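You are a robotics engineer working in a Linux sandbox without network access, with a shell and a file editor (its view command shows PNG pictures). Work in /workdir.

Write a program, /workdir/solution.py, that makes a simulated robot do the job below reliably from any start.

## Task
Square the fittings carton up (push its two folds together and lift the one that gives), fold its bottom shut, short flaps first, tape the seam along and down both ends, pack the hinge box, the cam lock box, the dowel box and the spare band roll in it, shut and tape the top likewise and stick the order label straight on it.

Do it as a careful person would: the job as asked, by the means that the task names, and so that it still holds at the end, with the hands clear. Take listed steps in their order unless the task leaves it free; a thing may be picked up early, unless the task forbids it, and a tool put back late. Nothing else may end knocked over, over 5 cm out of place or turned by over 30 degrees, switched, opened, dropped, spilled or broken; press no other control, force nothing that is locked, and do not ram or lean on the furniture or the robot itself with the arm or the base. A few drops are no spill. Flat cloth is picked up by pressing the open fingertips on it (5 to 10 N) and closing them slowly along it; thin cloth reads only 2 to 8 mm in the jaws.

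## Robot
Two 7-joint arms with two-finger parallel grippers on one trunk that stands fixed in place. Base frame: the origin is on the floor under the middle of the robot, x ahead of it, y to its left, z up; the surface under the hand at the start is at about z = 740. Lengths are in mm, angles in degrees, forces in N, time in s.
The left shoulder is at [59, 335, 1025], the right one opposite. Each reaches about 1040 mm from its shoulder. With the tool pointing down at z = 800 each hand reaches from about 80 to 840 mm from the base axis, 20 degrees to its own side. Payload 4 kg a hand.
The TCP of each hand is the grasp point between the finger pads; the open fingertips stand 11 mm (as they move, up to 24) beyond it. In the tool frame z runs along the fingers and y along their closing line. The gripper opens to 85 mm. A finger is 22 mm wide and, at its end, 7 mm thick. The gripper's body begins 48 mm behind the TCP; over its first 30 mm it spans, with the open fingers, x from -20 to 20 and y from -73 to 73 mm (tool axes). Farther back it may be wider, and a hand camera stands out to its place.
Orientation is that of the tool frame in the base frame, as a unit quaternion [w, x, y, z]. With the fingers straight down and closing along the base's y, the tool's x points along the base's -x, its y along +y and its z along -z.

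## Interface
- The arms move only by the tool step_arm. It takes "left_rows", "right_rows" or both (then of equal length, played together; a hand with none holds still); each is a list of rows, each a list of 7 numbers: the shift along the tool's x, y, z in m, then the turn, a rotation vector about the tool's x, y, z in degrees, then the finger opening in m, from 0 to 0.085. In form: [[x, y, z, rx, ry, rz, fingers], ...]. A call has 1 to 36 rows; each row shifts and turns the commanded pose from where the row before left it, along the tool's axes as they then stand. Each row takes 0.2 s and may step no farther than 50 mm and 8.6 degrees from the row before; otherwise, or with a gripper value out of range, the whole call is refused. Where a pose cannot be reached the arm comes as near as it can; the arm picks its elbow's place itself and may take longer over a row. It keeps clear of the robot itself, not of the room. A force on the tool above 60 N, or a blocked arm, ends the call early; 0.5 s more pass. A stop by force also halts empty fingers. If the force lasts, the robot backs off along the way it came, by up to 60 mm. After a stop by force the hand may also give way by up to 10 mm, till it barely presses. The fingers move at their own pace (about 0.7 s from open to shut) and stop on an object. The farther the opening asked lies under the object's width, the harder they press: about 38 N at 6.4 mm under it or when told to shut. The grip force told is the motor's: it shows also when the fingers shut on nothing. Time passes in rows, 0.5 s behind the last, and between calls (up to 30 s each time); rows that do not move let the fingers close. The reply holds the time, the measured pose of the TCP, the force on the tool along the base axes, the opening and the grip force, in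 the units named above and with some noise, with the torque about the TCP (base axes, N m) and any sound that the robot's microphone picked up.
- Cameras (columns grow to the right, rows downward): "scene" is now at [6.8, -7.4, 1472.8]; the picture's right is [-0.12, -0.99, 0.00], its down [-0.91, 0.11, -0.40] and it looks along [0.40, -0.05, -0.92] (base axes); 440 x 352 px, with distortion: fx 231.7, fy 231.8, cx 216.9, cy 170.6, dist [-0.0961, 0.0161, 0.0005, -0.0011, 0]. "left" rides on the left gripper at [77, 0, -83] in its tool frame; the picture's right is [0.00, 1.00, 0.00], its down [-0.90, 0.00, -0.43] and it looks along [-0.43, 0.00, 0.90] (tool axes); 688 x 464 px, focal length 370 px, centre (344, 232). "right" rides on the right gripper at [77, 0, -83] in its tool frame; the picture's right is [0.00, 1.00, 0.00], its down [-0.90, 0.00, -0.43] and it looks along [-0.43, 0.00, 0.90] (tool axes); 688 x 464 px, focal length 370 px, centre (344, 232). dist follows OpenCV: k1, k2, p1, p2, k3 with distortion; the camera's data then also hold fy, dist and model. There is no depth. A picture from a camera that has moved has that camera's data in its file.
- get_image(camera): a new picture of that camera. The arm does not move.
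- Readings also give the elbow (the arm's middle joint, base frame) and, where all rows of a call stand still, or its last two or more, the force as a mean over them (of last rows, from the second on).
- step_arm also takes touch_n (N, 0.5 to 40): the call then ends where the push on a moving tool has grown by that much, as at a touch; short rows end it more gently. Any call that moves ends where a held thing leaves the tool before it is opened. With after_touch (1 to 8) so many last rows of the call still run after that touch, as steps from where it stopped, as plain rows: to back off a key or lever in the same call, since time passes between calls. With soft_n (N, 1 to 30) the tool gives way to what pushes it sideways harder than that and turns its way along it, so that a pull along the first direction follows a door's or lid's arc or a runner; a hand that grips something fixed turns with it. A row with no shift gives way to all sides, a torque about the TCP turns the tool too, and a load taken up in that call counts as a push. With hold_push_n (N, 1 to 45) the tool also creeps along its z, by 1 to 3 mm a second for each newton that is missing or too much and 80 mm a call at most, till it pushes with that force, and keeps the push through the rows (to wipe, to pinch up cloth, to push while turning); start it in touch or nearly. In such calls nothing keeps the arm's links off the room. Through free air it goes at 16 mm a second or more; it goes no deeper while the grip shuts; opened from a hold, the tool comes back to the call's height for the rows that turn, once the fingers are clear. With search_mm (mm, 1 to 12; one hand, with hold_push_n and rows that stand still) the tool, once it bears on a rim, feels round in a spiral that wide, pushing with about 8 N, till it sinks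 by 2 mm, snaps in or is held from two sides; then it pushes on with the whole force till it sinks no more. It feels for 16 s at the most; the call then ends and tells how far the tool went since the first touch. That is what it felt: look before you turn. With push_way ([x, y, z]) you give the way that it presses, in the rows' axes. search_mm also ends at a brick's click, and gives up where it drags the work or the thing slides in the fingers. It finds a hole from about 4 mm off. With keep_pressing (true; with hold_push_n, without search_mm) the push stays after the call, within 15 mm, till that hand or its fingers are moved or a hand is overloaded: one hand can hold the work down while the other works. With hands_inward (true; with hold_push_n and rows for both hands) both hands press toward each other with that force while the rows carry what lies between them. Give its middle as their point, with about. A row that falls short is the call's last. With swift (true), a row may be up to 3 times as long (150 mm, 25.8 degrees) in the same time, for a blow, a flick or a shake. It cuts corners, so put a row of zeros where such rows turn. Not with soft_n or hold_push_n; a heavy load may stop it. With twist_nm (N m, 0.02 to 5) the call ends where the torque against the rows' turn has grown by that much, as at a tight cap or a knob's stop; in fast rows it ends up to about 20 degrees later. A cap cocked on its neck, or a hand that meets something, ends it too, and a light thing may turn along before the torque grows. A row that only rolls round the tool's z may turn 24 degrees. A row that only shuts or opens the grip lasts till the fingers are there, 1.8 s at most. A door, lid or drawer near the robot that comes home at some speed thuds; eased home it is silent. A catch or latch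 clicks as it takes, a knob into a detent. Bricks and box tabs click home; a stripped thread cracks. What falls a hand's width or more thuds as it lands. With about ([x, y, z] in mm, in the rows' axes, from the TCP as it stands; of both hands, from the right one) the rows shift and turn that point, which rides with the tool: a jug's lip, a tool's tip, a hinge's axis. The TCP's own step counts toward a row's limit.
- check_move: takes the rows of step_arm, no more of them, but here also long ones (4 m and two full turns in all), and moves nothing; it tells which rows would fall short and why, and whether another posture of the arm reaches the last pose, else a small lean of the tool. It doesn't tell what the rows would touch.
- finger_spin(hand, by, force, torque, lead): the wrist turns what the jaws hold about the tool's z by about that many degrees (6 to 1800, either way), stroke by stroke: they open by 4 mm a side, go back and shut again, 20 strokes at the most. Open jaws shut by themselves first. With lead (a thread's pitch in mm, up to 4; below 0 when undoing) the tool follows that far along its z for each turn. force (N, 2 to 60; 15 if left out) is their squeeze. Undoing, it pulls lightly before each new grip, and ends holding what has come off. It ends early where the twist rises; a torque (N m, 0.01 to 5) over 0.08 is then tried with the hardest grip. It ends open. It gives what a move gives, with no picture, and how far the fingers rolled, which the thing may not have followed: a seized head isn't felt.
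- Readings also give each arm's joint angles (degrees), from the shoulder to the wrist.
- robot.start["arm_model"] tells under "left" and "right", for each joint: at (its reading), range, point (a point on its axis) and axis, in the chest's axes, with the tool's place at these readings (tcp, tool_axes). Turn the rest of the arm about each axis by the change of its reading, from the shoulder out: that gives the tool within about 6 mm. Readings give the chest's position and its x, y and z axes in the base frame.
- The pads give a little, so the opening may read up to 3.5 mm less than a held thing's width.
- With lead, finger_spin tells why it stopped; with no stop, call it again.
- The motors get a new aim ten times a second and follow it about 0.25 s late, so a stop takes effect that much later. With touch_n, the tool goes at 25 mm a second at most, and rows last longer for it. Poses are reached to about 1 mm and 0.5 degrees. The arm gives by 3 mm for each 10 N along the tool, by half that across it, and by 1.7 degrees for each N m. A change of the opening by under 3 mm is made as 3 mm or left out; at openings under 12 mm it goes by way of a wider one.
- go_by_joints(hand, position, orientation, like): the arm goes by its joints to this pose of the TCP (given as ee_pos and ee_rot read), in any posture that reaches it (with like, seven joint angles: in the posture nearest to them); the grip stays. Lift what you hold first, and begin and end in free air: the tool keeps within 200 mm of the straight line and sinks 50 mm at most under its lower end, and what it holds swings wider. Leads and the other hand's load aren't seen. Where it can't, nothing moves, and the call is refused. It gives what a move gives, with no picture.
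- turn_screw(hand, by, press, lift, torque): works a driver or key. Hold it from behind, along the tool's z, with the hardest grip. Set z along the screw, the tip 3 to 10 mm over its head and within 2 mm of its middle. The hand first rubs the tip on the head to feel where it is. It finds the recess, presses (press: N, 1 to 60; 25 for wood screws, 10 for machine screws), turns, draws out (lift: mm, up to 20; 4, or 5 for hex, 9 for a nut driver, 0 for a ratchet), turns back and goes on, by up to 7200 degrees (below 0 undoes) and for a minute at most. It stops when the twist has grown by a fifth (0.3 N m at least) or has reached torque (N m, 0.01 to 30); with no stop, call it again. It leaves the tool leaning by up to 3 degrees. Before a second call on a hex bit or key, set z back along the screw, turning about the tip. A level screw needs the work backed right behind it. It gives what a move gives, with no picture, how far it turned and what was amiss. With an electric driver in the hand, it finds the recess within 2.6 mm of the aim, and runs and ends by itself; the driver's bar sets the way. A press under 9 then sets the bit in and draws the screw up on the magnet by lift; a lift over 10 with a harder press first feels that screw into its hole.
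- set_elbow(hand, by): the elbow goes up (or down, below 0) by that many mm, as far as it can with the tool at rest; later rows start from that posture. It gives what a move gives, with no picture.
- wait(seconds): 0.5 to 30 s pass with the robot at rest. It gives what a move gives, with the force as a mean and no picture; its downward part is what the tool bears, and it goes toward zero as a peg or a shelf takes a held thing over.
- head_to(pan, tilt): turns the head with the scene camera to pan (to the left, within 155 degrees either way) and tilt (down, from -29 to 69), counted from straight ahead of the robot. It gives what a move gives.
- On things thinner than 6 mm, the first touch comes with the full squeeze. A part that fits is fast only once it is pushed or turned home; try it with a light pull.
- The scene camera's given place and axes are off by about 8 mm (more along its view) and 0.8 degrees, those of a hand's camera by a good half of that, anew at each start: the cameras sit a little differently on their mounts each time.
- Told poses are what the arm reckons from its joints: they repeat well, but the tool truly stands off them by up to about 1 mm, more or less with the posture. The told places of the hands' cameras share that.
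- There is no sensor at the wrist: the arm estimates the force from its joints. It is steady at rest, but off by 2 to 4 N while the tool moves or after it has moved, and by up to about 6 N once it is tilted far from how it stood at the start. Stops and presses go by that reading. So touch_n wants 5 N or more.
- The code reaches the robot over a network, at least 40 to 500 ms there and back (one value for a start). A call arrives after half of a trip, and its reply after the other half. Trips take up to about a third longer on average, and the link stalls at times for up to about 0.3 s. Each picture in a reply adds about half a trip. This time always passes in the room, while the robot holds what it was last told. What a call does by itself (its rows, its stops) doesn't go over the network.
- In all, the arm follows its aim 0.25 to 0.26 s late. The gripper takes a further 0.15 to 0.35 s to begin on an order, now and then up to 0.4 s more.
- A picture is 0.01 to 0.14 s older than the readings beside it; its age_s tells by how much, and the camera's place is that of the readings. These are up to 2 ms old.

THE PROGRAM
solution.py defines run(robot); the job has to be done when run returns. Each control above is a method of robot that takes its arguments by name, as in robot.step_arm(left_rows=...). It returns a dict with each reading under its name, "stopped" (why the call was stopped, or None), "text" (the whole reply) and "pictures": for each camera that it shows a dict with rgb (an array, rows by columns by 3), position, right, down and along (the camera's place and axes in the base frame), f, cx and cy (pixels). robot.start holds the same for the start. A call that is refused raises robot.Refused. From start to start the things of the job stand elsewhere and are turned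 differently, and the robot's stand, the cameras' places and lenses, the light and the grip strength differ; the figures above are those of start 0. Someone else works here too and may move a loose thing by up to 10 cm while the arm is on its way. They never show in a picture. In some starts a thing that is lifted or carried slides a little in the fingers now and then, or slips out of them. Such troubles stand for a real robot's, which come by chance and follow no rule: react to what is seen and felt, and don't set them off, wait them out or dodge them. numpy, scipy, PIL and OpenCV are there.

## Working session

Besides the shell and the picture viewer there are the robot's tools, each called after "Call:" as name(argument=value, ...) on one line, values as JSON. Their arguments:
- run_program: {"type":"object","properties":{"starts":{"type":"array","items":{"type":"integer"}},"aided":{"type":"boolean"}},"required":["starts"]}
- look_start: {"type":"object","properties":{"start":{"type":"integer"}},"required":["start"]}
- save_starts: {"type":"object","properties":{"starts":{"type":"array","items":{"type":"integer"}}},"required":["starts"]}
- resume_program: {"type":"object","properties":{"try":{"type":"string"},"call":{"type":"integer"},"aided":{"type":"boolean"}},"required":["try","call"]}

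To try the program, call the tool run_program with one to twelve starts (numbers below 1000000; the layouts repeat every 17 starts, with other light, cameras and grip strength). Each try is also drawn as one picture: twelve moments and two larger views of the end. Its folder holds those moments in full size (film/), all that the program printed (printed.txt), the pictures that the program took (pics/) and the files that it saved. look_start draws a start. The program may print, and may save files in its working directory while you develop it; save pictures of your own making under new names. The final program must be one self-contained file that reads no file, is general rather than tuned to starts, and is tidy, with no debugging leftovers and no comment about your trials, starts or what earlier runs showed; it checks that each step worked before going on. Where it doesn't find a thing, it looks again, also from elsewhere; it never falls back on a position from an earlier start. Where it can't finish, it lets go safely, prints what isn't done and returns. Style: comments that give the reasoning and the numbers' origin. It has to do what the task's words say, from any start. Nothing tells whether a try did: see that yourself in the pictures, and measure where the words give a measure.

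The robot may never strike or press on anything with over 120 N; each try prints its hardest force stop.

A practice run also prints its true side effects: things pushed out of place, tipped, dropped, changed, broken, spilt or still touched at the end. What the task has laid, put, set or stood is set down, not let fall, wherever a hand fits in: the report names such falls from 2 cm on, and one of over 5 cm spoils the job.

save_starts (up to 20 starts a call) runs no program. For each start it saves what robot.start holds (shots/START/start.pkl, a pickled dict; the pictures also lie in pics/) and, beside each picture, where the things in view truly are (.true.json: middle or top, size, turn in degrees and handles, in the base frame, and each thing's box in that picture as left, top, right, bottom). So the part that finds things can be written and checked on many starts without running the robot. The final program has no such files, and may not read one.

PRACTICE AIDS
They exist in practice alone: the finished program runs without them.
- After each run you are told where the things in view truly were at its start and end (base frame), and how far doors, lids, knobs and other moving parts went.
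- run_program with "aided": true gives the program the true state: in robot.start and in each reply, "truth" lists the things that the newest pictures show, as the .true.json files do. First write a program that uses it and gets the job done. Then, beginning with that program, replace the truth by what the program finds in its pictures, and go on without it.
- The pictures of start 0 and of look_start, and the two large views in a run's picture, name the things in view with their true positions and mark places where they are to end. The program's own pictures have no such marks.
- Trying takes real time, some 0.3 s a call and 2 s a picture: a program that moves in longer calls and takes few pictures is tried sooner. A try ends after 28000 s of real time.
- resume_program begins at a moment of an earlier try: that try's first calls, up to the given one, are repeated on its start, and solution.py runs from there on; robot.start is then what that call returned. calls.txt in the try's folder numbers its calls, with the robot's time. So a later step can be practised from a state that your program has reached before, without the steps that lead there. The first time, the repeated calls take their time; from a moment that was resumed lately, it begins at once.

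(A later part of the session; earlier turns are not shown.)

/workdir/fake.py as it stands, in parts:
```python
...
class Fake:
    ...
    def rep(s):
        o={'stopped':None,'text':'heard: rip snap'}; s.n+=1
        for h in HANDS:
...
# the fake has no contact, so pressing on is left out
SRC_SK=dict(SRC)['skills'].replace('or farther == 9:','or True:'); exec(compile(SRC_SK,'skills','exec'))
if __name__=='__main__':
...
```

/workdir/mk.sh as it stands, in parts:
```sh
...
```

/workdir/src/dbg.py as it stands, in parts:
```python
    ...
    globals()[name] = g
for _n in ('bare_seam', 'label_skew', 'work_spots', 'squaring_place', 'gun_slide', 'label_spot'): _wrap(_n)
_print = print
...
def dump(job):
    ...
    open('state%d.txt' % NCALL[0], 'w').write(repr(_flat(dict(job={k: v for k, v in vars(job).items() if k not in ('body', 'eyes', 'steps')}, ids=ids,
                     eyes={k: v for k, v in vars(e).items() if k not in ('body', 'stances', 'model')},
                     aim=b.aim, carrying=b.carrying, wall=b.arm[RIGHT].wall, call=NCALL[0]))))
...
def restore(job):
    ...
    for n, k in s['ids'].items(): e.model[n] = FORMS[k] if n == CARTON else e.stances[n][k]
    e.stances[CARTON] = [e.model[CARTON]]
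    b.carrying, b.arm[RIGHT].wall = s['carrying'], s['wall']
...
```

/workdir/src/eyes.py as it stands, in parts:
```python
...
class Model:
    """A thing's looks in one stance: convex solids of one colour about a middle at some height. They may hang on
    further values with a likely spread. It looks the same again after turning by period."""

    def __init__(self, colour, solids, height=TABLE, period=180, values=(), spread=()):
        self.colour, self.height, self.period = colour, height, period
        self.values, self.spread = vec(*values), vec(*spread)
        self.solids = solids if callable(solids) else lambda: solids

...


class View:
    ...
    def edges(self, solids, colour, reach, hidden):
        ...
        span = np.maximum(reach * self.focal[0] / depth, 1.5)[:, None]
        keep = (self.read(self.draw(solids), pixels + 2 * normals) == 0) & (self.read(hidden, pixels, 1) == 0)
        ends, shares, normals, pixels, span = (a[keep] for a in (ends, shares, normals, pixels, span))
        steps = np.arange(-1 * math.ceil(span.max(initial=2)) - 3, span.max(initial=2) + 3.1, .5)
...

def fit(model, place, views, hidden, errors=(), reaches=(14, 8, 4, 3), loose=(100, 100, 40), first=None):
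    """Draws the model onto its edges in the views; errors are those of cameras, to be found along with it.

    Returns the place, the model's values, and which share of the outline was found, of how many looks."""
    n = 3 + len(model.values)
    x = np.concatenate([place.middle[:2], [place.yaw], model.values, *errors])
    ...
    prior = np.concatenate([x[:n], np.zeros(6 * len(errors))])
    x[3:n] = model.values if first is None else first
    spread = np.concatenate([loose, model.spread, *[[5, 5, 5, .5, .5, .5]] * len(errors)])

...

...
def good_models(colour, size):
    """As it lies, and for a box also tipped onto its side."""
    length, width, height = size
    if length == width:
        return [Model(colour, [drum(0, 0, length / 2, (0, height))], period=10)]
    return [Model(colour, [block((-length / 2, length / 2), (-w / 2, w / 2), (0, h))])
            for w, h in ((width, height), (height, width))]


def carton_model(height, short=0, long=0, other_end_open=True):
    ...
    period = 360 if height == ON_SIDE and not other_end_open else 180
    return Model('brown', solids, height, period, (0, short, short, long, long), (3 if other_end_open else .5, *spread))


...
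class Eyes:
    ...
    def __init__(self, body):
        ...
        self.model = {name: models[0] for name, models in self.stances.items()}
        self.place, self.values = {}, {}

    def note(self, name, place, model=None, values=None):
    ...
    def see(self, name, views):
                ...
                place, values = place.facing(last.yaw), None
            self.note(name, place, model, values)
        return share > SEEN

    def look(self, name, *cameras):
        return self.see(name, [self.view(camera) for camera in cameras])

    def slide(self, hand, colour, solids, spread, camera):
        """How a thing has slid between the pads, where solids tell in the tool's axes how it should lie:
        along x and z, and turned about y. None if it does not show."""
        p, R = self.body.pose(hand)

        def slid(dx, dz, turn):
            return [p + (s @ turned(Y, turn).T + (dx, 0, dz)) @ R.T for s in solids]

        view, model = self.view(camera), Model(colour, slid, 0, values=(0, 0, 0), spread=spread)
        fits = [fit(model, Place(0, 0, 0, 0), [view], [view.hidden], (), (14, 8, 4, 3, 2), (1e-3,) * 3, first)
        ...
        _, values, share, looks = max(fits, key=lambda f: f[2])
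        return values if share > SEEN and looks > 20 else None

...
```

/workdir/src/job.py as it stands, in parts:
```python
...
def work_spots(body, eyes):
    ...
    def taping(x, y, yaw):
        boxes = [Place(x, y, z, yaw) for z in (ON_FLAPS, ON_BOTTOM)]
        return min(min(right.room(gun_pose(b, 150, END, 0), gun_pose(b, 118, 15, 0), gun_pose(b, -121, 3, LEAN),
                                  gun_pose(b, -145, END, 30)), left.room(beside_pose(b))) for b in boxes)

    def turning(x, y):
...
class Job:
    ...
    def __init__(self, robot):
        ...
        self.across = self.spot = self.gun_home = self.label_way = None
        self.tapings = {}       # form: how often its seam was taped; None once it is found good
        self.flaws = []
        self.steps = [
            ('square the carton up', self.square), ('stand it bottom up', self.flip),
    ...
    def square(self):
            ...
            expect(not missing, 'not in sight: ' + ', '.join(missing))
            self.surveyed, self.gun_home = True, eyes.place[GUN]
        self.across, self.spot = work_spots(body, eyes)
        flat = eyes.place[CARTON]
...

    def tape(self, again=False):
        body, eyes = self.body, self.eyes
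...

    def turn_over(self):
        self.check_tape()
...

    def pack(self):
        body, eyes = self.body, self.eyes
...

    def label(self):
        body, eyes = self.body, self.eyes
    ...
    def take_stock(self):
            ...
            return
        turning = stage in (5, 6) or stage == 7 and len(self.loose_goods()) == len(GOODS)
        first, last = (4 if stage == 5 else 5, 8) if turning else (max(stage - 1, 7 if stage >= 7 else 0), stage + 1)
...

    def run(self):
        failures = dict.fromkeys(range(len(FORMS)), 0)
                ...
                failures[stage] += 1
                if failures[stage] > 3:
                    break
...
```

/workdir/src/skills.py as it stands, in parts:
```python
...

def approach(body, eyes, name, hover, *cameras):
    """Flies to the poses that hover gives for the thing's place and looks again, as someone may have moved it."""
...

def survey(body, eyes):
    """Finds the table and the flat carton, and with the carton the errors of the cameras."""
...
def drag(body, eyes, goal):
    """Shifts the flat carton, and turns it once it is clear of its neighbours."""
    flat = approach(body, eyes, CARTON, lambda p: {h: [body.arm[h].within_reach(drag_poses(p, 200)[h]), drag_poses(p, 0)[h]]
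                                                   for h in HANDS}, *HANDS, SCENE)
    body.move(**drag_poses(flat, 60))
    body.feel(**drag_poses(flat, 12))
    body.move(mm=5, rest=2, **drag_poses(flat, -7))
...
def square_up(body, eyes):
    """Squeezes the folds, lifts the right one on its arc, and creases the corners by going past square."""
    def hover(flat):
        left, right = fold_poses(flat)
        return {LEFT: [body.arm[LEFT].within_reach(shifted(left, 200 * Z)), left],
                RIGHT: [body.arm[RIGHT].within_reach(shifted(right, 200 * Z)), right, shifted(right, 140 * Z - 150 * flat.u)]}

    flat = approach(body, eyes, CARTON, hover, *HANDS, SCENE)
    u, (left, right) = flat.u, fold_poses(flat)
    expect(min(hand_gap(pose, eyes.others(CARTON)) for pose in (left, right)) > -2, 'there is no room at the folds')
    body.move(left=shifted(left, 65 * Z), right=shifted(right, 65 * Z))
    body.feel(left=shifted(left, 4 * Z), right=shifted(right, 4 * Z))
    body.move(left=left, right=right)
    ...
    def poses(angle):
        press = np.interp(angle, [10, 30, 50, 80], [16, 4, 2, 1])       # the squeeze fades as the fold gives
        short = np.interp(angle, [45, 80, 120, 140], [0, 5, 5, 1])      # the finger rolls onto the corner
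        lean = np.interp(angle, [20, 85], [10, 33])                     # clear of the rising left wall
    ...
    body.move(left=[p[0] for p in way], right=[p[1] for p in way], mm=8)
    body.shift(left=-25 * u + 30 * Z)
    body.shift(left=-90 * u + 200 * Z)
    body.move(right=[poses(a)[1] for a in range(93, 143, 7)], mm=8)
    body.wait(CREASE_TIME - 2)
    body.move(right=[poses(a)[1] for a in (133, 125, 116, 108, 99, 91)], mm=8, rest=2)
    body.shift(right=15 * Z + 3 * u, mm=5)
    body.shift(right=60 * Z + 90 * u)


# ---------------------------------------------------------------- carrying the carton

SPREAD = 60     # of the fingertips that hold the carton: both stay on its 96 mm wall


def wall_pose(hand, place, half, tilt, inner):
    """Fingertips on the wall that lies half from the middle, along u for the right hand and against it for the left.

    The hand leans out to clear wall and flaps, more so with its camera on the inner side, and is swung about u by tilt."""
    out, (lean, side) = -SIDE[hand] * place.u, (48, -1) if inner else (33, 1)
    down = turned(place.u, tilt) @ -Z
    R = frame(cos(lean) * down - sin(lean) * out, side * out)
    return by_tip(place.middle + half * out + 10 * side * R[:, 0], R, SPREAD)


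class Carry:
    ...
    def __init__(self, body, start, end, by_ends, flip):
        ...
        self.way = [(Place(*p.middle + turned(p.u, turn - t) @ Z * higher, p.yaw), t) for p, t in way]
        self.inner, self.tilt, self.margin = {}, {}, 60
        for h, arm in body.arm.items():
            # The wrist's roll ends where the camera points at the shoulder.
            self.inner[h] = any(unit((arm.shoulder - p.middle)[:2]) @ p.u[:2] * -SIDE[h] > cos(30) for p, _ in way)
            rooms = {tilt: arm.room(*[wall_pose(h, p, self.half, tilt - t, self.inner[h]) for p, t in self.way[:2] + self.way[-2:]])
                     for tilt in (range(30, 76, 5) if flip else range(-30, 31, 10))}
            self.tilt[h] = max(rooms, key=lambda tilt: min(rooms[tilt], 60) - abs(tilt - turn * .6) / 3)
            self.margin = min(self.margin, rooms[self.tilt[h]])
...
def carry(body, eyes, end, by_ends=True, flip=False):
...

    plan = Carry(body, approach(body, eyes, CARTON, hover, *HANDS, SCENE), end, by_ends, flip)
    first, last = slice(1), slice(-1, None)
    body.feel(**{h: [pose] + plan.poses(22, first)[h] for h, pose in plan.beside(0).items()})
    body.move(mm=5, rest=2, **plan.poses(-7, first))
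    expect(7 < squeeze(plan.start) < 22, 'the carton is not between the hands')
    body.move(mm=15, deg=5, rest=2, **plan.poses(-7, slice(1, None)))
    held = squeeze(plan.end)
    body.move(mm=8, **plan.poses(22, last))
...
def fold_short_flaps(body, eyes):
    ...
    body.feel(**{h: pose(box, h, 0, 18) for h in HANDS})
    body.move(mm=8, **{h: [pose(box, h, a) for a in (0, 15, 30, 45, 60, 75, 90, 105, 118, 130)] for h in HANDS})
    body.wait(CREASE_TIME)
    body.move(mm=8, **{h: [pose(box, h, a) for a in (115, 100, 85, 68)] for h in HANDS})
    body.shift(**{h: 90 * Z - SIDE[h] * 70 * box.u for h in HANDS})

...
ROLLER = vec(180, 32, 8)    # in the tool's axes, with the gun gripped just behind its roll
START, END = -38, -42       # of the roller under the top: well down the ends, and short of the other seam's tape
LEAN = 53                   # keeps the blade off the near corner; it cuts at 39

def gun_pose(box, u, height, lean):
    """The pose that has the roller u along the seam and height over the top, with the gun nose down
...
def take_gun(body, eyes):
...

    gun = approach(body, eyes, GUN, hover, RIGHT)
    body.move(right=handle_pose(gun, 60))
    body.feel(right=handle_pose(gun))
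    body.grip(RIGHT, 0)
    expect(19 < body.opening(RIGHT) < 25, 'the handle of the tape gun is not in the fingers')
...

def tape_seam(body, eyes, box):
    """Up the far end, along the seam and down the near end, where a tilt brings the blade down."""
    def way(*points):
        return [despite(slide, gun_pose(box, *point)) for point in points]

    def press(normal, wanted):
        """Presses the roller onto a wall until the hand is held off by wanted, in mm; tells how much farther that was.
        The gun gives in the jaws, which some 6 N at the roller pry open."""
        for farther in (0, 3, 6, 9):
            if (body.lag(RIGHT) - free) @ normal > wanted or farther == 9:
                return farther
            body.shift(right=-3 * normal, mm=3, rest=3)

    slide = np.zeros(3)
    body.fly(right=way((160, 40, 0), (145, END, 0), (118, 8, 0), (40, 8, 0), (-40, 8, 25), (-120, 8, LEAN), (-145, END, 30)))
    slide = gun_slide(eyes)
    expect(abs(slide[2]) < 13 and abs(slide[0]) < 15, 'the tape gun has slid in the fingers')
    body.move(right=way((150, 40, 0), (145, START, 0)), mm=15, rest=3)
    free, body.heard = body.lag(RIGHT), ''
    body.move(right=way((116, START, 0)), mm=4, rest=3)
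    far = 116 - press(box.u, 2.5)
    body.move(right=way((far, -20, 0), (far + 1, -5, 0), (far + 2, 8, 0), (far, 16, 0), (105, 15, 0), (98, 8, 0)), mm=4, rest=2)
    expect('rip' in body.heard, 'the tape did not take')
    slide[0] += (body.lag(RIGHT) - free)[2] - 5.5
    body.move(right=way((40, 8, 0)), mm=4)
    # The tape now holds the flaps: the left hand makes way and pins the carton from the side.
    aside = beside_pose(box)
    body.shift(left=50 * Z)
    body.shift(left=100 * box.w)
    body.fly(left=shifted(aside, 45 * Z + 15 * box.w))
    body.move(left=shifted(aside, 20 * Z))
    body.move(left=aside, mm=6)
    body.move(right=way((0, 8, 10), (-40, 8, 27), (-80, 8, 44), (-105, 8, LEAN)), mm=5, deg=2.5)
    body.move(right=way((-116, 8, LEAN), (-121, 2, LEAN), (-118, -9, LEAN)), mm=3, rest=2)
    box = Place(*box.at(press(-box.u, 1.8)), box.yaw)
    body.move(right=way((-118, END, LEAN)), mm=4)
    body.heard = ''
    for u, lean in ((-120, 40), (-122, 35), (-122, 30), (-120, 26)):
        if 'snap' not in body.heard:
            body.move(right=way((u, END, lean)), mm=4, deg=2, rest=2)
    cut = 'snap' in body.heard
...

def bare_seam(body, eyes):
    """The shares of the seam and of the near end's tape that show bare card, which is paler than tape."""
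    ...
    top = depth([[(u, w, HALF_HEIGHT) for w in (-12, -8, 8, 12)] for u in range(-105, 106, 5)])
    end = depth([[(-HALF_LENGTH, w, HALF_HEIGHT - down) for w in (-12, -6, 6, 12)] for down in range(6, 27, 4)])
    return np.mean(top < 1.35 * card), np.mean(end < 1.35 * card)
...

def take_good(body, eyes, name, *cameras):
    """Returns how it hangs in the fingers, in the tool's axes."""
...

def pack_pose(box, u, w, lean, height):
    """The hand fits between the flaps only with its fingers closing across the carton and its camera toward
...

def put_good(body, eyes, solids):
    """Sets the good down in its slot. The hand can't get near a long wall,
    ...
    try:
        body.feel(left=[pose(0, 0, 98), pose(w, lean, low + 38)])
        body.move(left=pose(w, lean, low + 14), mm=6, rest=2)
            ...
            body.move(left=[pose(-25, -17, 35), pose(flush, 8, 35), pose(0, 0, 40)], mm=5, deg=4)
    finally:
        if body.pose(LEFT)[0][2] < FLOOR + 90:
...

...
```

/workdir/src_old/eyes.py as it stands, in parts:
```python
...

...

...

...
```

View /workdir/v/a.png

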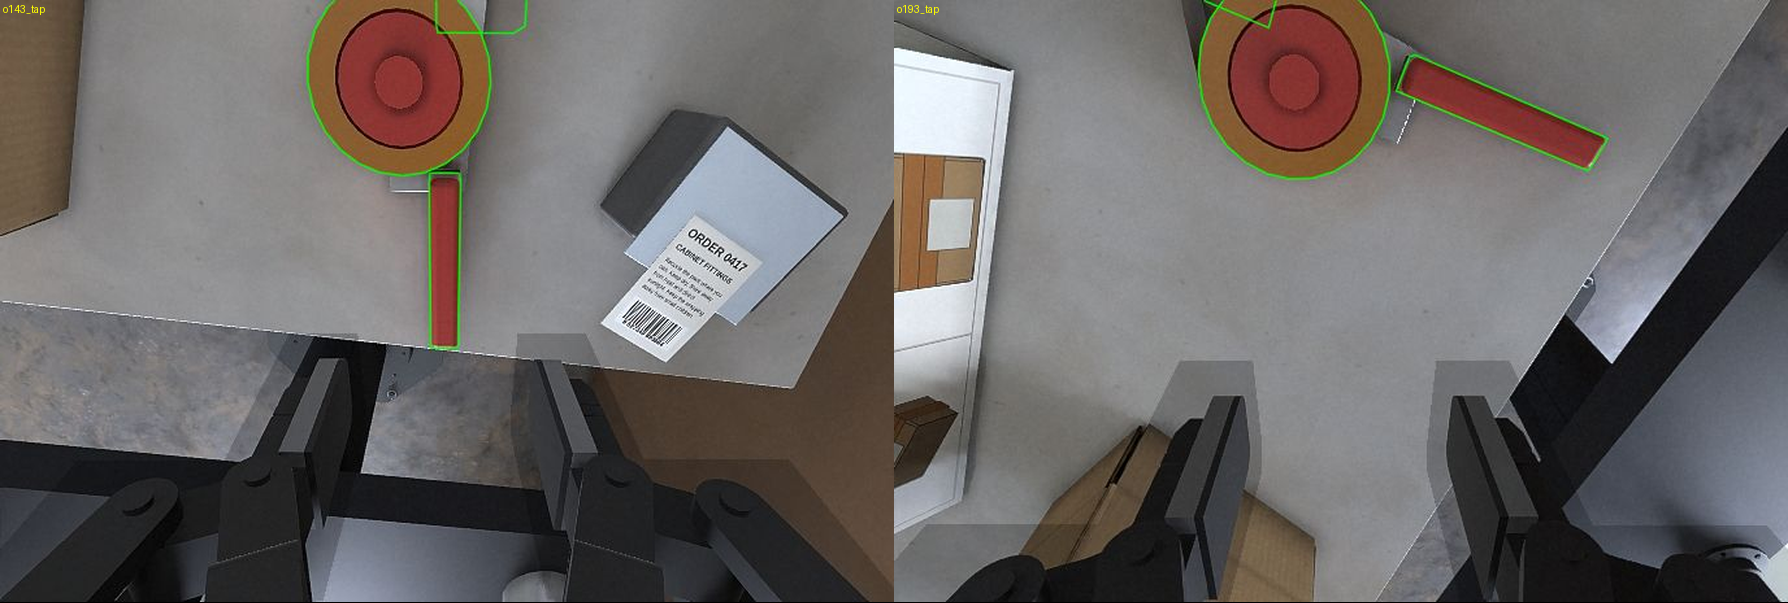

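View /workdir/v/b.png

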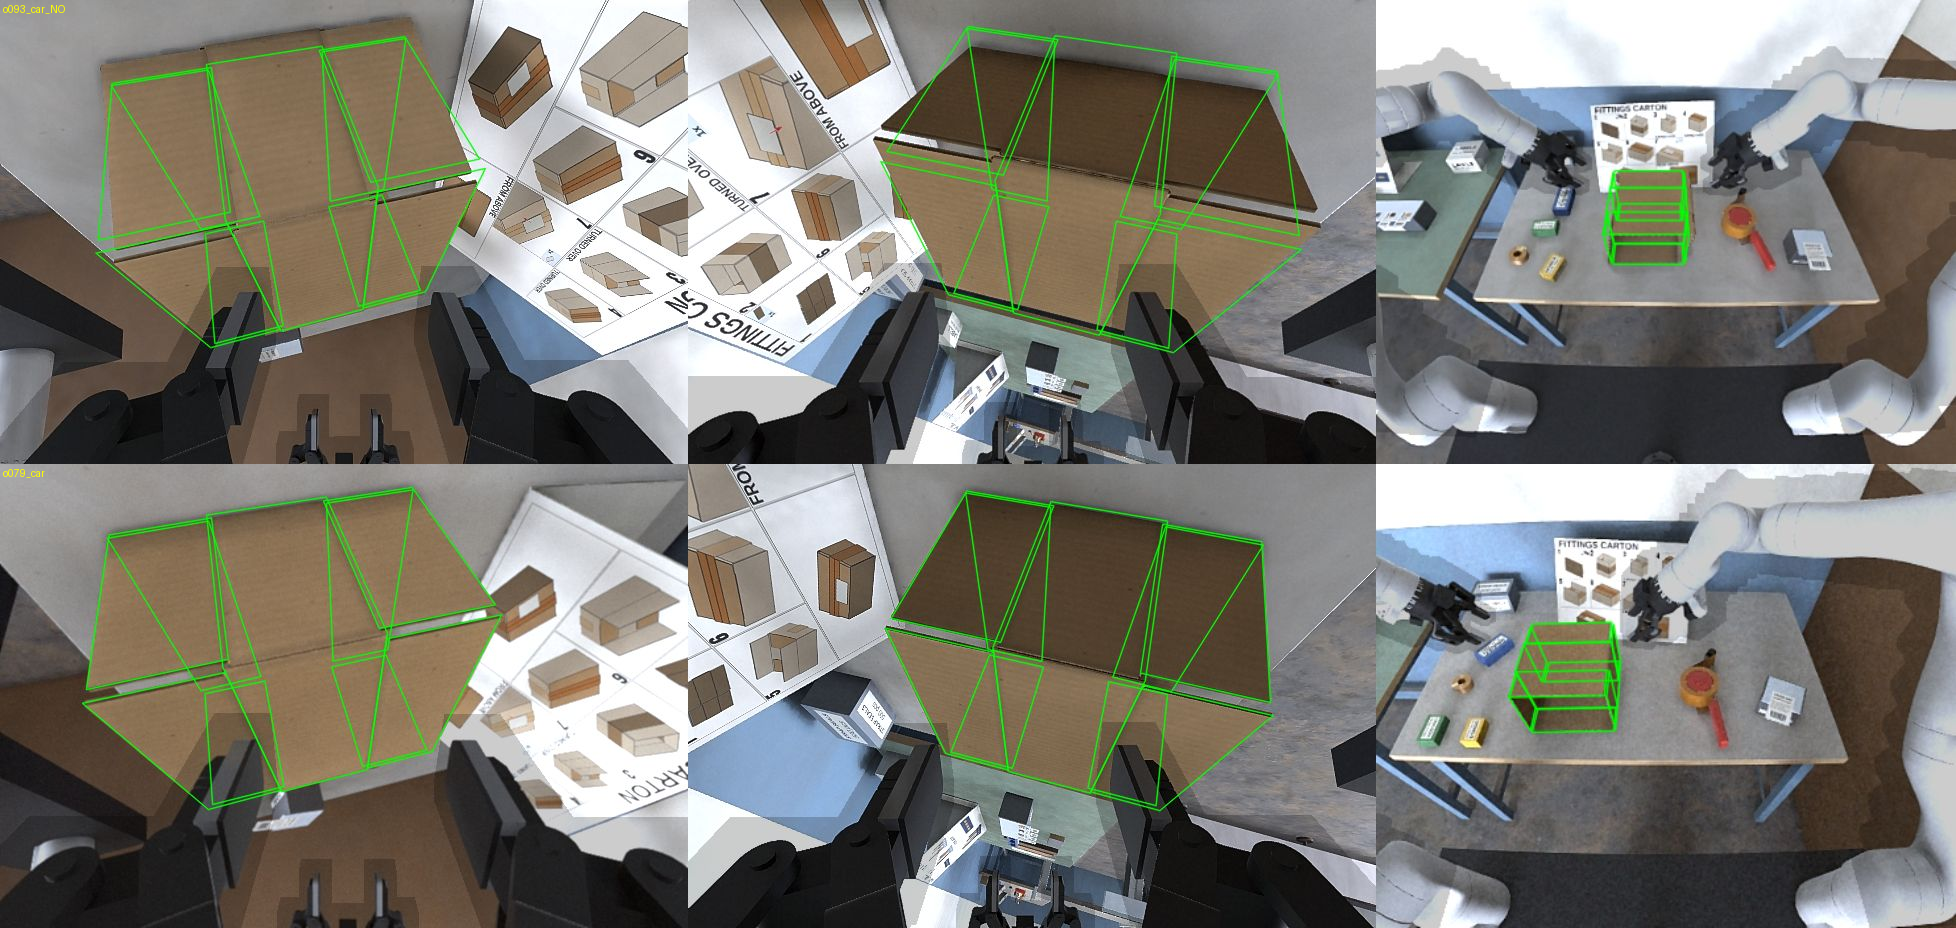

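```bash
cd /workdir && cp -r src src_047
python3 - <<'EOF'
import re
def sub(f, old, new, n=1):
    t = open(f).read(); assert t.count(old) >= 1, (f, old); open(f, 'w').write(t.replace(old, new, n))
def between(f, a, b, new):
    t = open(f).read(); i = t.index(a); j = t.index(b, i); open(f, 'w').write(t[:i] + new + t[j:])
E, S, J, C = 'src/eyes.py', 'src/skills.py', 'src/job.py', 'src/core.py'

# ---- eyes
sub(E, '''    further values with a likely spread. It looks the same again after turning by period."""

    def __init__(self, colour, solids, height=TABLE, period=180, values=(), spread=()):
        self.colour, self.height, self.period = colour, height, period
        self.values, self.spread = vec(*values), vec(*spread)
''', '''    further values with a likely spread; a fit starts from these, or from others. It looks the same again after turning by period."""

    def __init__(self, colour, solids, height=TABLE, period=180, values=(), spread=(), others=()):
        self.colour, self.height, self.period = colour, height, period
        self.values, self.spread, self.starts = vec(*values), vec(*spread), [values, *others]
''')
sub(E, '''        keep = (self.read(self.draw(solids), pixels + 2 * normals) == 0) & (self.read(hidden, pixels, 1) == 0)
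''', '''        # Slits of under 9 mm, as between the flaps, are no outline.
        own, beyond = self.draw(solids), pixels + 9 * self.focal[0] / depth[:, None] * normals
        keep = (self.read(own, pixels + 2 * normals) | self.read(own, beyond) | self.read(hidden, pixels, 1)) == 0
''')
sub(E, '''def fit(model, place, views, hidden, errors=(), reaches=(14, 8, 4, 3), loose=(100, 100, 40), first=None):
    """Draws the model onto its edges in the views; errors are those of cameras, to be found along with it.

    Returns the place, the model's values, and which share of the outline was found, of how many looks."""
    n = 3''', '''def fit(model, place, views, hidden, errors=(), reaches=(14, 8, 4, 3), loose=(100, 100, 40)):
    """Draws the model onto its edges in the views; errors are those of cameras, to be found along with it.

    Returns the place, the model's values, and which share of the outline was found, of how many looks."""
    fits = []
    for first in model.starts:
        if not fits or fits[0][2] < SURE + .1:
            fits.append(fit_from(first, model, place, views, hidden, errors, reaches, loose))
    return max(fits, key=lambda found: found[2])


def fit_from(first, model, place, views, hidden, errors, reaches, loose):
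    n = 3''')
sub(E, "x[3:n] = model.values if first is None else first", "x[3:n] = first")
sub(E, '''    return Model('brown', solids, height, period, (0, short, short, long, long), (3 if other_end_open else .5, *spread))
''', '''    angles = short, short, long, long
    # Only tape keeps it square; lying on its side it may sag.
    sagging = [(shear, *angles) for shear in (-12, 12) if height == ON_SIDE and other_end_open]
    return Model('brown', solids, height, period, (0, *angles), (7 if sagging else 3 if other_end_open else .5, *spread), sagging)
''')
between(E, "        view, model = self.view(camera), Model(colour, slid", "        return values if share", '''        view, model = self.view(camera), Model(colour, slid, 0, 360, (0, 0, 0), spread, [(0, 0, 12), (0, 0, -12)])
        _, values, share, looks = fit(model, Place(0, 0, 0, 0), [view], [view.hidden], (), (14, 8, 4, 3, 2), (1e-3,) * 3)
''')
sub(E, "        self.place, self.values = {}, {}\n", "        self.place, self.values, self.seen_as = {}, {}, {}\n")
sub(E, '''            self.note(name, place, model, values)
        return share > SEEN

    def look(self, name, *cameras):
        return self.see(name, [self.view(camera) for camera in cameras])
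''', '''            self.note(name, place, model, values)
            self.seen_as[name] = self.stances[name].index(model) if name != CARTON else FORMS.index(model)
        return share > SEEN

    def look(self, name, *cameras):
        return self.see(name, [self.view(camera) for camera in cameras])

    def unmoved(self, name, *cameras):
        """Whether the thing shows where it was noted; the note stays as it is."""
        noted = self.place[name], self.model[name], self.values[name]
        there = self.look(name, *cameras) and self.place[name].near(noted[0], 8, 5 + 180 * (noted[1].period < 180))
        self.note(name, *noted)
        return there
''')
sub(E, "self.seen_as[name] = self.stances[name].index(model) if name != CARTON else FORMS.index(model)", "self.confirmed[name] = model")
sub(E, "self.place, self.values, self.seen_as = {}, {}, {}", "self.place, self.values, self.confirmed = {}, {}, {}")
sub(E, '''    """As it lies, and for a box also tipped onto its side."""
    length, width, height = size
    if length == width:
        return [Model(colour, [drum(0, 0, length / 2, (0, height))], period=10)]
''', '''    """As it lies, and tipped onto its side."""
    length, width, height = size
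    if length == width:
        on_rim = drum(0, length / 2, length / 2, (-height / 2, height / 2))[:, [0, 2, 1]]
        return [Model(colour, [drum(0, 0, length / 2, (0, height))], period=10), Model(colour, [on_rim])]
''')

# ---- skills: looking
between(S, "def approach(", "def survey(", '''def look_over(body, eyes, name):
    """A look from straight above with the nearer hand, which tells a thing's turn best."""
    point = eyes.place[name].middle
    hand = LEFT if point[1] > 60 else RIGHT
    return eyes.see(name, views_from(body, eyes, **{hand: eye_pose(point + 380 * Z, point, X)}))


def approach(body, eyes, name, hover, *cameras, close=None):
    """Someone may move a thing while the arm is on its way. So this flies to the poses that hover gives for its place
    and looks; if there is close, it goes on to those poses and looks again. Returns the place."""
    doubted = False
    for _ in range(4):
        before = eyes.place[name]
        body.fly(**hover(before))
        expect(eyes.look(name, *cameras), f'the {name} is not as expected')
        place, back = eyes.place[name], dict(body.aim)
        if place.near(before, 20, 10):
            if not close:
                return place
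            poses = close(place)
            body.move(mm=25, **poses)
            if doubted or eyes.unmoved(name, *cameras):
                return place
            doubted = True
            body.move(**{h: back[h] for h in poses})
    raise Trouble(f'the {name} does not stay in its place')


''')
sub(S, '''    flat = approach(body, eyes, CARTON, lambda p: {h: [body.arm[h].within_reach(drag_poses(p, 200)[h]), drag_poses(p, 0)[h]]
                                                   for h in HANDS}, *HANDS, SCENE)
    body.move(**drag_poses(flat, 60))
''', '''    def hover(flat):
        return {h: [body.arm[h].within_reach(drag_poses(flat, 200)[h]), drag_poses(flat, 0)[h]] for h in HANDS}

    flat = approach(body, eyes, CARTON, hover, *HANDS, SCENE, close=lambda flat: drag_poses(flat, 55))
''')
sub(S, '''    flat = approach(body, eyes, CARTON, hover, *HANDS, SCENE)
    u, (left, right) = flat.u, fold_poses(flat)
    expect(min(hand_gap(pose, eyes.others(CARTON)) for pose in (left, right)) > -2, 'there is no room at the folds')
    body.move(left=shifted(left, 65 * Z), right=shifted(right, 65 * Z))
''', '''    def close(flat):
        expect(min(hand_gap(pose, eyes.others(CARTON)) for pose in fold_poses(flat)) > -2, 'there is no room at the folds')
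        return {h: shifted(pose, 65 * Z) for h, pose in zip(HANDS, fold_poses(flat))}

    flat = approach(body, eyes, CARTON, hover, *HANDS, SCENE, close=close)
    u, (left, right) = flat.u, fold_poses(flat)
''')
sub(S, '''"""Squeezes the folds, lifts the right one on its arc, and creases the corners by going past square."""''', '''"""Squeezes the folds and lifts the right one on its arc."""''')
sub(S, "short = np.interp(angle, [45, 80, 120, 140], [0, 5, 5, 1])      # the finger rolls onto the corner", "short = np.interp(angle, [45, 80], [0, 5])                      # the finger rolls onto the corner")
between(S, "    body.shift(left=-25 * u + 30 * Z)", "# ---------------------------------------------------------------- carrying the carton", '''    body.shift(left=-25 * u + 30 * Z)
    body.shift(left=-50 * u + 170 * Z)
    crease_corners(body, squared(flat))


def crease_corners(body, box):
    """The corners spring back by 43 degrees, so they are creased that far past square. A finger on top does it:
    a push from the side would only slide the carton. The right hand keeps it up until that finger is there."""
    def on_top(angle, gap):
        top = box.at(-45 + 150 * cos(angle), ALONG / 2, HALF_WIDTH + 150 * (sin(angle) - 1) + 2 + gap)
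        return by_tip(top, frame(leaning(box.u, 15), box.w))

    body.move(left=on_top(90, 40), rest=0)
    body.move(left=on_top(90, -4), mm=6, rest=2)
    expect(body.lag(LEFT)[2] > 1.5, 'the carton has not risen')
    body.shift(right=15 * Z + 6 * box.u, mm=5, rest=0)
    body.shift(right=60 * Z + 90 * box.u)
    body.move(left=[on_top(angle, -5) for angle in range(95, 136, 5)] + [on_top(135, -8)], mm=8)
    body.wait(CREASE_TIME - 2)
    body.move(left=[on_top(angle, 0) for angle in (135, 127, 118, 109, 100, 92)] + [on_top(92, 15)], mm=8)
    body.shift(left=70 * Z - 90 * box.u)


''')

# ---- carry
sub(S, '''            rooms = {tilt: arm.room(*[wall_pose(h, p, self.half, tilt - t, self.inner[h]) for p, t in self.way[:2] + self.way[-2:]])
                     for tilt in (range(30, 76, 5) if flip else range(-30, 31, 10))}
''', '''            rooms = {tilt: arm.room(*[wall_pose(h, p, self.half, tilt - t, self.inner[h]) for p, t in self.way[:2] + self.way[-2:]])
                     for tilt in tilts}
''')
sub(S, '''        self.inner, self.tilt, self.margin = {}, {}, 60
''', '''        # On its side the carton stays square only between fingertips that lie one over the other.
        tilts = range(30, 76, 5) if flip else (-35, 35, 45) if start.middle[2] == ON_SIDE else range(-30, 31, 10)
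        self.inner, self.tilt, self.margin = {}, {}, 60
''')
sub(S, '''    plan = Carry(body, approach(body, eyes, CARTON, hover, *HANDS, SCENE), end, by_ends, flip)
    first, last = slice(1), slice(-1, None)
    body.feel(**{h: [pose] + plan.poses(22, first)[h] for h, pose in plan.beside(0).items()})
''', '''    plan = Carry(body, approach(body, eyes, CARTON, hover, *HANDS, SCENE), end, by_ends, flip)
    first, last = slice(1), slice(-1, None)
    body.feel(**{h: [pose] + plan.poses(22, first)[h] for h, pose in plan.beside(0).items()})
    # From this near only the head sees it whole.
    expect(not (eyes.look(CARTON, SCENE) and not eyes.place[CARTON].near(plan.start.but(yaw=eyes.place[CARTON].yaw), 22, 1)),
           'the carton has been moved')
''')
sub(S, '''    body.move(mm=8, **{h: [pose(box, h, a) for a in (0, 15, 30, 45, 60, 75, 90, 105, 118, 130)] for h in HANDS})
    body.wait(CREASE_TIME)
    body.move(mm=8, **{h: [pose(box, h, a) for a in (115, 100, 85, 68)] for h in HANDS})
''', '''    body.move(mm=8, **{h: [pose(box, h, a) for a in range(0, 91, 15)] for h in HANDS})
    stopped = body.move(mm=5, touch=20, **{h: [pose(box, h, a) for a in (105, 118, 130)] for h in HANDS})
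    body.wait(CREASE_TIME)
    body.move(mm=8, **{h: [pose(box, h, a) for a in (115, 100, 85, 62)[2 * stopped:]] for h in HANDS})
''')

# ---- taping
between(S, "START, END = ", "def gun_pose", '''DOWN = -47      # of the roller under the top: half way down the ends
LEAN = 80       # on the near end; the blade cuts at 39


''')
sub(S, '''    gun = approach(body, eyes, GUN, hover, RIGHT)
    body.move(right=handle_pose(gun, 60))
    body.feel(right=handle_pose(gun))
''', '''    gun = approach(body, eyes, GUN, hover, RIGHT, close=lambda gun: {RIGHT: handle_pose(gun, 70)})
    body.feel(right=handle_pose(gun))
''')
between(S, "def tape_seam(", "def bare_seam(", '''def tape_seam(body, eyes, box):
    """Up the far end, along the seam and down the near end, where a tilt brings the blade down.

    The tape takes from about 5 N on, and 1 N m pries a weak grip open: the gun leans so that the lever stays short."""
    def way(*points):
        poses = [despite(slide, gun_pose(box, *point)) for point in points]
        return [shifted(pose, -pose[1] @ bent) for pose in poses]

    def roll(normal, wanted, *points):
        """Rolls through the points, and takes what the hand then is held off too little or too much, in mm,
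        for the gun having given in the jaws. Returns that."""
        body.move(right=way(*points), mm=4, deg=2.5, rest=2)
        miss = np.clip(wanted - (body.lag(RIGHT) - free) @ normal, -3, 3)
        bent[:] += miss * normal @ body.aim[RIGHT][1]
        return miss

    def tape_end(side, lean, heights):
        """Presses on an end and rolls over it, again and harder until the tape is heard to unwind, once in 20 mm."""
        normal, (first, *others) = side * box.u, [(side * 117, height, lean) for height in heights]
        for _ in range(3):
            body.heard = ''
            for _ in range(3):
                if roll(normal, 4, first) < 1:
                    break
            body.move(right=way(*others), mm=4, rest=2)
            if body.heard.count('rip') - body.heard.count('snap') >= 3:
                return True
            bent[:] += 2 * normal @ body.aim[RIGHT][1]
        return False

    slide, bent = np.zeros(3), np.zeros(3)
    body.fly(right=way((160, 40, 0), (145, DOWN, 0), (118, 8, 0), (40, 8, 0), (-40, 8, 25), (-105, 8, 55), (-117, -9, LEAN),
                       (-117, DOWN, LEAN), (-145, DOWN, 30)))
    slide = gun_slide(eyes)
    expect(abs(slide[2]) < 13 and abs(slide[0]) < 15, 'the tape gun has slid in the fingers')
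    body.move(right=way((150, 40, 0), (145, -30, 0)), mm=15, rest=3)
    free = body.lag(RIGHT)
    ends = tape_end(1, FAR_LEAN, (-30, DOWN, -5))
    roll(Z, 5, (119, 8, 0), (117, 16, 0), (105, 15, 0), (98, 8, 0))
    roll(Z, 5, (40, 8, 0))
    # The tape now holds the flaps: the left hand makes way and pins the carton from the side.
    aside = beside_pose(box)
    body.shift(left=50 * Z)
    body.shift(left=100 * box.w)
    body.fly(left=shifted(aside, 45 * Z + 15 * box.w))
    body.move(left=shifted(aside, 20 * Z))
    body.move(left=aside, mm=6)
    roll(Z, 5, (0, 8, 10), (-40, 8, 27))
    roll(Z, 5, (-80, 8, 44), (-100, 8, 52))
    body.move(right=way((-116, 8, 64), (-121, 2, 74)), mm=3, deg=2.5, rest=0)
    ends &= tape_end(-1, LEAN, (-9, -28, DOWN))
    body.heard = ''
    body.move(right=way((-120, DOWN, 55)), mm=8, deg=4, rest=0)
    for u, lean in ((-120, 40), (-122, 35), (-122, 30), (-120, 26)):
        body.heard = ''
        body.move(right=way((u, DOWN, lean)), mm=4, deg=2, rest=2)
        if cut := body.heard.rstrip().endswith('snap'):
            break
    body.move(right=way((-145, DOWN, 30)), mm=6)
    body.move(right=way((-150, 60, 20)))
    body.shift(left=40 * Z, mm=15)
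    body.move(left=body.arm[LEFT].within_reach(shifted(aside, 110 * Z + 50 * box.w)))
    return ends and cut


''')
sub(S, "LEAN = 80 ", "FAR_LEAN = 6\nLEAN = 80 ")
sub(S, "for down in range(6, 27, 4)])", "for down in range(6, 39, 4)])")

# ---- goods
between(S, "def take_good(", "def pack_pose(", '''def take_good(body, eyes, name):
    def hover(good):
        _, grip, above = pick_poses(body, eyes, name, good, eyes.others(name))
        return {LEFT: [above, grip]}

    def close(good):
        return {LEFT: shifted(pick_poses(body, eyes, name, good, eyes.others(name))[1], 55 * Z)}

    approach(body, eyes, name, hover, LEFT, close=close)
    grip = shifted(body.aim[LEFT], -55 * Z)
    body.feel(left=grip)
    expect(body.lag(LEFT)[2] < 5, f'the fingers came down on the {name}')
    body.grip(LEFT, good_size(eyes, name)[1] - 4)
    body.wait(.5)
    expect(body.now['left_grip_force'] > 5, f'the {name} is not in the fingers')
    body.carrying[LEFT] = name
    body.move(left=[shifted(grip[:2], 55 * Z), body.arm[LEFT].within_reach(shifted(grip[:2], carrying_height(eyes) * Z))], mm=25)


def carrying_height(eyes):
    """Just over the other goods, or over the open flaps."""
    return 85 if eyes.model[CARTON] is FLAT else 220


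def set_aside(body, eyes, zone):
    """Sets the good that the left hand holds down on a free spot outside the zone."""
    name, arm, R = body.carrying[LEFT], body.arm[LEFT], frame(-Z, X)
    size = good_size(eyes, name)
    spots = eyes.spots(20, size[0] / 2 + 25)
    with_fingers = np.mgrid[-1:1:7j, -1:1:7j].reshape(2, -1).T * (size[:2] / 2 + (0, 25))
    others = eyes.others(name)[::3]
    others = np.vstack([np.c_[others[:, :2], np.full(len(others), 10)], zone])

    def merit(spot):
        gap, room = clearance(others, spot + with_fingers), arm.room((vec(*spot, TABLE + 100), R))
        return min(gap, 20) + min(room, 40) / 2 - abs(spot[1] - 350) / 50

    spot = max(spots[spots[:, 1] > eyes.place[CARTON].middle[1] + 150], key=merit)
    point = vec(*spot, TABLE + grip_height(size))
    body.fly(left=[arm.within_reach((point + carrying_height(eyes) * Z, R)), (point, R)])
    body.move(left=(point + 70 * Z, R))
    body.feel(left=(point + 35 * Z, R))
    body.move(left=(point, R), mm=5, rest=2)
    del body.carrying[LEFT]
    body.grip(LEFT, min(85, size[1] + 16))
    body.move(left=[(point + 60 * Z, R), arm.within_reach((point + 200 * Z, R))])
    eyes.note(name, Place(*point, 0))


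''')
sub(S, "def put_good(body, eyes, solids):", "def put_good(body, eyes):")
between(S, "        body.feel(left=[pose(0, 0, 98), pose(w, lean, low + 38)])", "    finally:", '''        body.feel(left=pose(0, 0, max(98, low + 60)))
        # A good that has slipped in may lie in the slot: this one then goes on top of it.
        blocked = body.move(left=pose(w, lean, low + 38), mm=5, deg=3, touch=12)
        for height in (26, 14, 4, 0):
            if not blocked:
                body.move(left=pose(w, lean, low + height), mm=5, rest=2)
                blocked = height > 4 and body.lag(LEFT)[2] > 8
        del body.carrying[LEFT], eyes.place[name]
        body.grip(LEFT, size[1] + 6)
        body.move(left=pose(w, lean, 72 + 30 * blocked), mm=8)
        if not row and not blocked:
            body.move(left=[(*pose(0, 0, 72), 0), pose(-25, -17, 68)], mm=8, deg=5)
            if not body.move(left=pose(-25, -17, 35), mm=5, touch=12):
                body.move(left=[pose(HALF_WIDTH - 3 - size[1] - 13, 8, 35), pose(0, 0, 40)], mm=5, deg=4)
''')
sub(S, '''    label = approach(body, eyes, LABEL, hover, RIGHT)
    way, tilt = best_grip(label)
    body.move(left=shifted(label_pose(label, way, tilt, 26, 45), 60 * Z))
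''', '''    def close(label):
        return {LEFT: shifted(label_pose(label, *best_grip(label), 26, 45), 35 * Z)}

    label = approach(body, eyes, LABEL, hover, RIGHT, close=close)
    way, tilt = best_grip(label)
''')

# ---- job
sub(J, '''        return min(min(right.room(gun_pose(b, 150, END, 0), gun_pose(b, 118, 15, 0), gun_pose(b, -121, 3, LEAN),
                                  gun_pose(b, -145, END, 30)), left.room(beside_pose(b))) for b in boxes)
''', '''        p, R = gun_pose(boxes[0], -117, -9, LEAN)
        off_left_arm = norm((p - 115 * R[:, 0] - left.shoulder)[:2]) - 90       # the end of the gun's handle
        return min(min(right.room(gun_pose(b, 150, DOWN, 0), gun_pose(b, 118, 15, 0), gun_pose(b, -117, -9, LEAN),
                                  gun_pose(b, -145, DOWN, 30)), left.room(beside_pose(b)), off_left_arm) for b in boxes)
''')
sub(J, '''            self.surveyed, self.gun_home = True, eyes.place[GUN]
''', '''            expect(look_over(body, eyes, GUN), f'the {GUN} is not as expected')
            self.surveyed = True
''')
between(J, "    def tape(self, again=False):", "    def turn_over(self):", '''    def tape(self):
        body, eyes = self.body, self.eyes
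        if not eyes.place[CARTON].near(self.spot, 35, 12):
            swing(body, eyes, self.spot)
        box = hold_shut(body, eyes)
        take_gun(body, eyes)
        self.gun_home = self.gun_home or eyes.place[GUN]
        self.tape_good = tape_seam(body, eyes, box)
        if self.steps[self.stage()][1] == self.tape:
            self.reached()
        lay_gun(body, eyes, self.gun_home)

    def check_tape(self):
        """Tapes the seam again, twice at most, if it did not sound right or shows bare card."""
        form = self.stage()
        while form not in self.checked:
            top, end = bare_seam(self.body, self.eyes)
            good = self.tape_good and top < .05 and end < .2
            if good or self.retaped.count(form) == 2:
                self.checked.append(form)
                self.flaws += ['the tape does not cover the whole seam'] * (not good)
            else:
                self.retaped.append(form)
                self.tape()

''')
sub(J, "        self.tapings = {}       # form: how often its seam was taped; None once it is found good\n        self.flaws = []\n",
       "        self.tape_good, self.checked, self.retaped, self.flaws = False, [], [], []\n")
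between(J, "    def pack(self):", "    def label(self):", '''    def make_room(self, name):
        """A good that slipped may have landed too near another or the carton for the fingers."""
        body, eyes, box = self.body, self.eyes, self.eyes.place[CARTON]

        def gap(obstacles):
            return pick_poses(body, eyes, name, eyes.place[name], obstacles)[0]

        if gap(eyes.others(name)) > 0:
            return
        neighbour = max([CARTON, *self.loose_goods()], key=lambda other: gap(eyes.others(name, other)) - 99 * (other == name))
        if neighbour == CARTON:
            walls, others = eyes.points(CARTON), eyes.others(CARTON)[1:]
            shifts = [far * heading(way) for far in (50, 90) for way in range(0, 360, 30)]
            shifts = [s for s in shifts if eyes.room(box.middle + s) > 85 and Carry(body, box, Place(*box.middle + s, box.yaw), True, False).margin > 0]
            shift = max(shifts, key=lambda s: min(gap(walls + s), 8) + min(cdist((walls[1:] + s)[::4], others[::3]).min(), 20) - norm(s) / 30)
            swing(body, eyes, Place(*box.middle + shift, box.yaw))
            neighbour = name
        take_good(body, eyes, neighbour)
        set_aside(body, eyes, discs([self.across], TURNING + 35))
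        swing(body, eyes, self.across)

    def pack(self):
        body, eyes = self.body, self.eyes
        swing(body, eyes, self.across)
        for name in self.loose_goods():
            self.make_room(name)
            body.fly(right=watch_pose(body, eyes.place[CARTON]))
            take_good(body, eyes, name)
            try:
                put_good(body, eyes)
            except Slipped:
                box = eyes.place[CARTON]
                off = body.pose(LEFT)[0] - box.middle
                self.maybe_inside += [name] * bool(abs(off @ box.u) < HALF_LENGTH + 60 and abs(off @ box.w) < HALF_WIDTH + 60)
                raise
        self.short_flaps()

''')
sub(J, "self.tape_good, self.checked, self.retaped, self.flaws = False, [], [], []", "self.tape_good, self.checked, self.retaped, self.maybe_inside, self.flaws = False, [], [], [], []")
between(J, "        turning = stage in (5, 6)", "    def run(self):", '''        # Each step begins with a look, so it either has not begun or started from the right form.
        begun = eyes.confirmed.get(CARTON) is FORMS[stage]
        packing = stage == 7 and self.loose_goods()
        eyes.stances[CARTON] = FORMS[stage:stage + 2 - bool(packing)] if begun else FORMS[stage - 1:stage + 1]
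        missing = find(body, eyes, CARTON, GUN, *self.loose_goods(), *[LABEL] * (LEFT not in body.carrying))
        expect(CARTON not in missing, 'the carton is in none of the forms that it should have')
        for name in set(missing) & set(GOODS):
            del eyes.place[name]
            self.flaws += [f'the {name} was dropped and not found again'] * (name not in self.maybe_inside)

''')
sub(J, "if failures[stage] > 3:", "if failures[stage] > 5:")
sub('src/dbg.py', "eyes={k: v for k, v in vars(e).items() if k not in ('body', 'stances', 'model')},", "eyes={k: v for k, v in vars(e).items() if k not in ('body', 'stances', 'model', 'confirmed')},")
sub('src/dbg.py', "e.stances[CARTON] = [e.model[CARTON]]", "e.stances[CARTON] = [e.model[CARTON]]; e.confirmed = dict(e.model)")
sub('src/dbg.py', "for _n in ('bare_seam',", "for _n in ('tape_seam', 'bare_seam',")
sub('fake.py', "SRC_SK=dict(SRC)['skills'].replace('or farther == 9:','or True:')", "SRC_SK=dict(SRC)['skills'].replace('miss = np.clip(wanted','miss = 0 * np.clip(wanted')")
sub('fake.py', "'text':'heard: rip snap'", "'text':'heard: rip rip rip rip snap'")
EOF
./mk.sh core eyes skills job dbg && python3 --version && time python3 fake.py
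```

```text
Python 3.13.15
0 a(514,-20) s(454,-60|25) hin(622,356) t1156 j31 n380 cpu13 :: 5.carry:254 l miss q34 323; 8.carry:245 l miss q4 48; 10.stick_lab:706 l miss q56 1091
1 a(618,180) s(594,160|-20) dow(466,488) cam(466,608) D(0,89,-57) t1104 j19 n363 cpu12 :: 
2 a(622,160) s(586,140|-25) spa(498,436) hin(698,416) t1084 j17 n356 cpu12 :: 5.carry:249 r miss q5 32
3 a(603,40) s(567,80|-25) hin(695,348) D(75,15,15) t1081 j20 n355 cpu11 :: 
4 a(630,140) s(630,140|-15) dow(682,424) t1044 j14 n340 cpu11 :: 
5 a(603,100) s(567,100|-25) cam(707,456) t1085 j21 n356 cpu12 :: 
6 a(627,140) s(579,140|-25) dow(699,408) cam(599,508) D(-15,45,-5) t1108 j18 n366 cpu13 :: 5.carry:249 r miss q5 9
7 a(637,140) s(601,160|-20) dow(589,544) t1092 j18 n355 cpu13 :: 
8 a(630,100) s(606,80|-25) dow(466,356) hin(706,376) cam(566,456) D(45,15,-8) t1164 j18 n387 cpu14 :: 
9 a(622,160) s(586,140|-25)  t1034 j20 n335 cpu13 :: 5.carry:249 r miss q5 32
10 a(613,60) s(577,120|-25) cam(561,364) t1088 j20 n357 cpu11 :: 
11 a(637,100) s(589,140|-25) dow(509,384) t1060 j18 n345 cpu11 :: 
12 a(578,20) s(482,-60|20)  t1081 j18 n353 cpu11 :: 
13 a(634,120) s(598,120|-25) hin(618,428) t1051 j17 n343 cpu10 :: 
14 a(641,100) s(617,100|-25) cam(613,528) dow(453,348) D(60,90,-6) t1101 j16 n363 cpu11 :: 10.take_labe:671 l tape #5 1
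15 a(594,20) s(654,20|-10) dow(694,352) t1074 j17 n350 cpu11 :: 4.tape_seam:449 r miss q4 58
16 a(605,80) s(569,100|-25) hin(685,348) t1109 j30 n367 cpu12 :: 0.set_aside:581 l hinge#1 1
real	1m59.916s
user	3m26.099s
sys	0m2.475s
```

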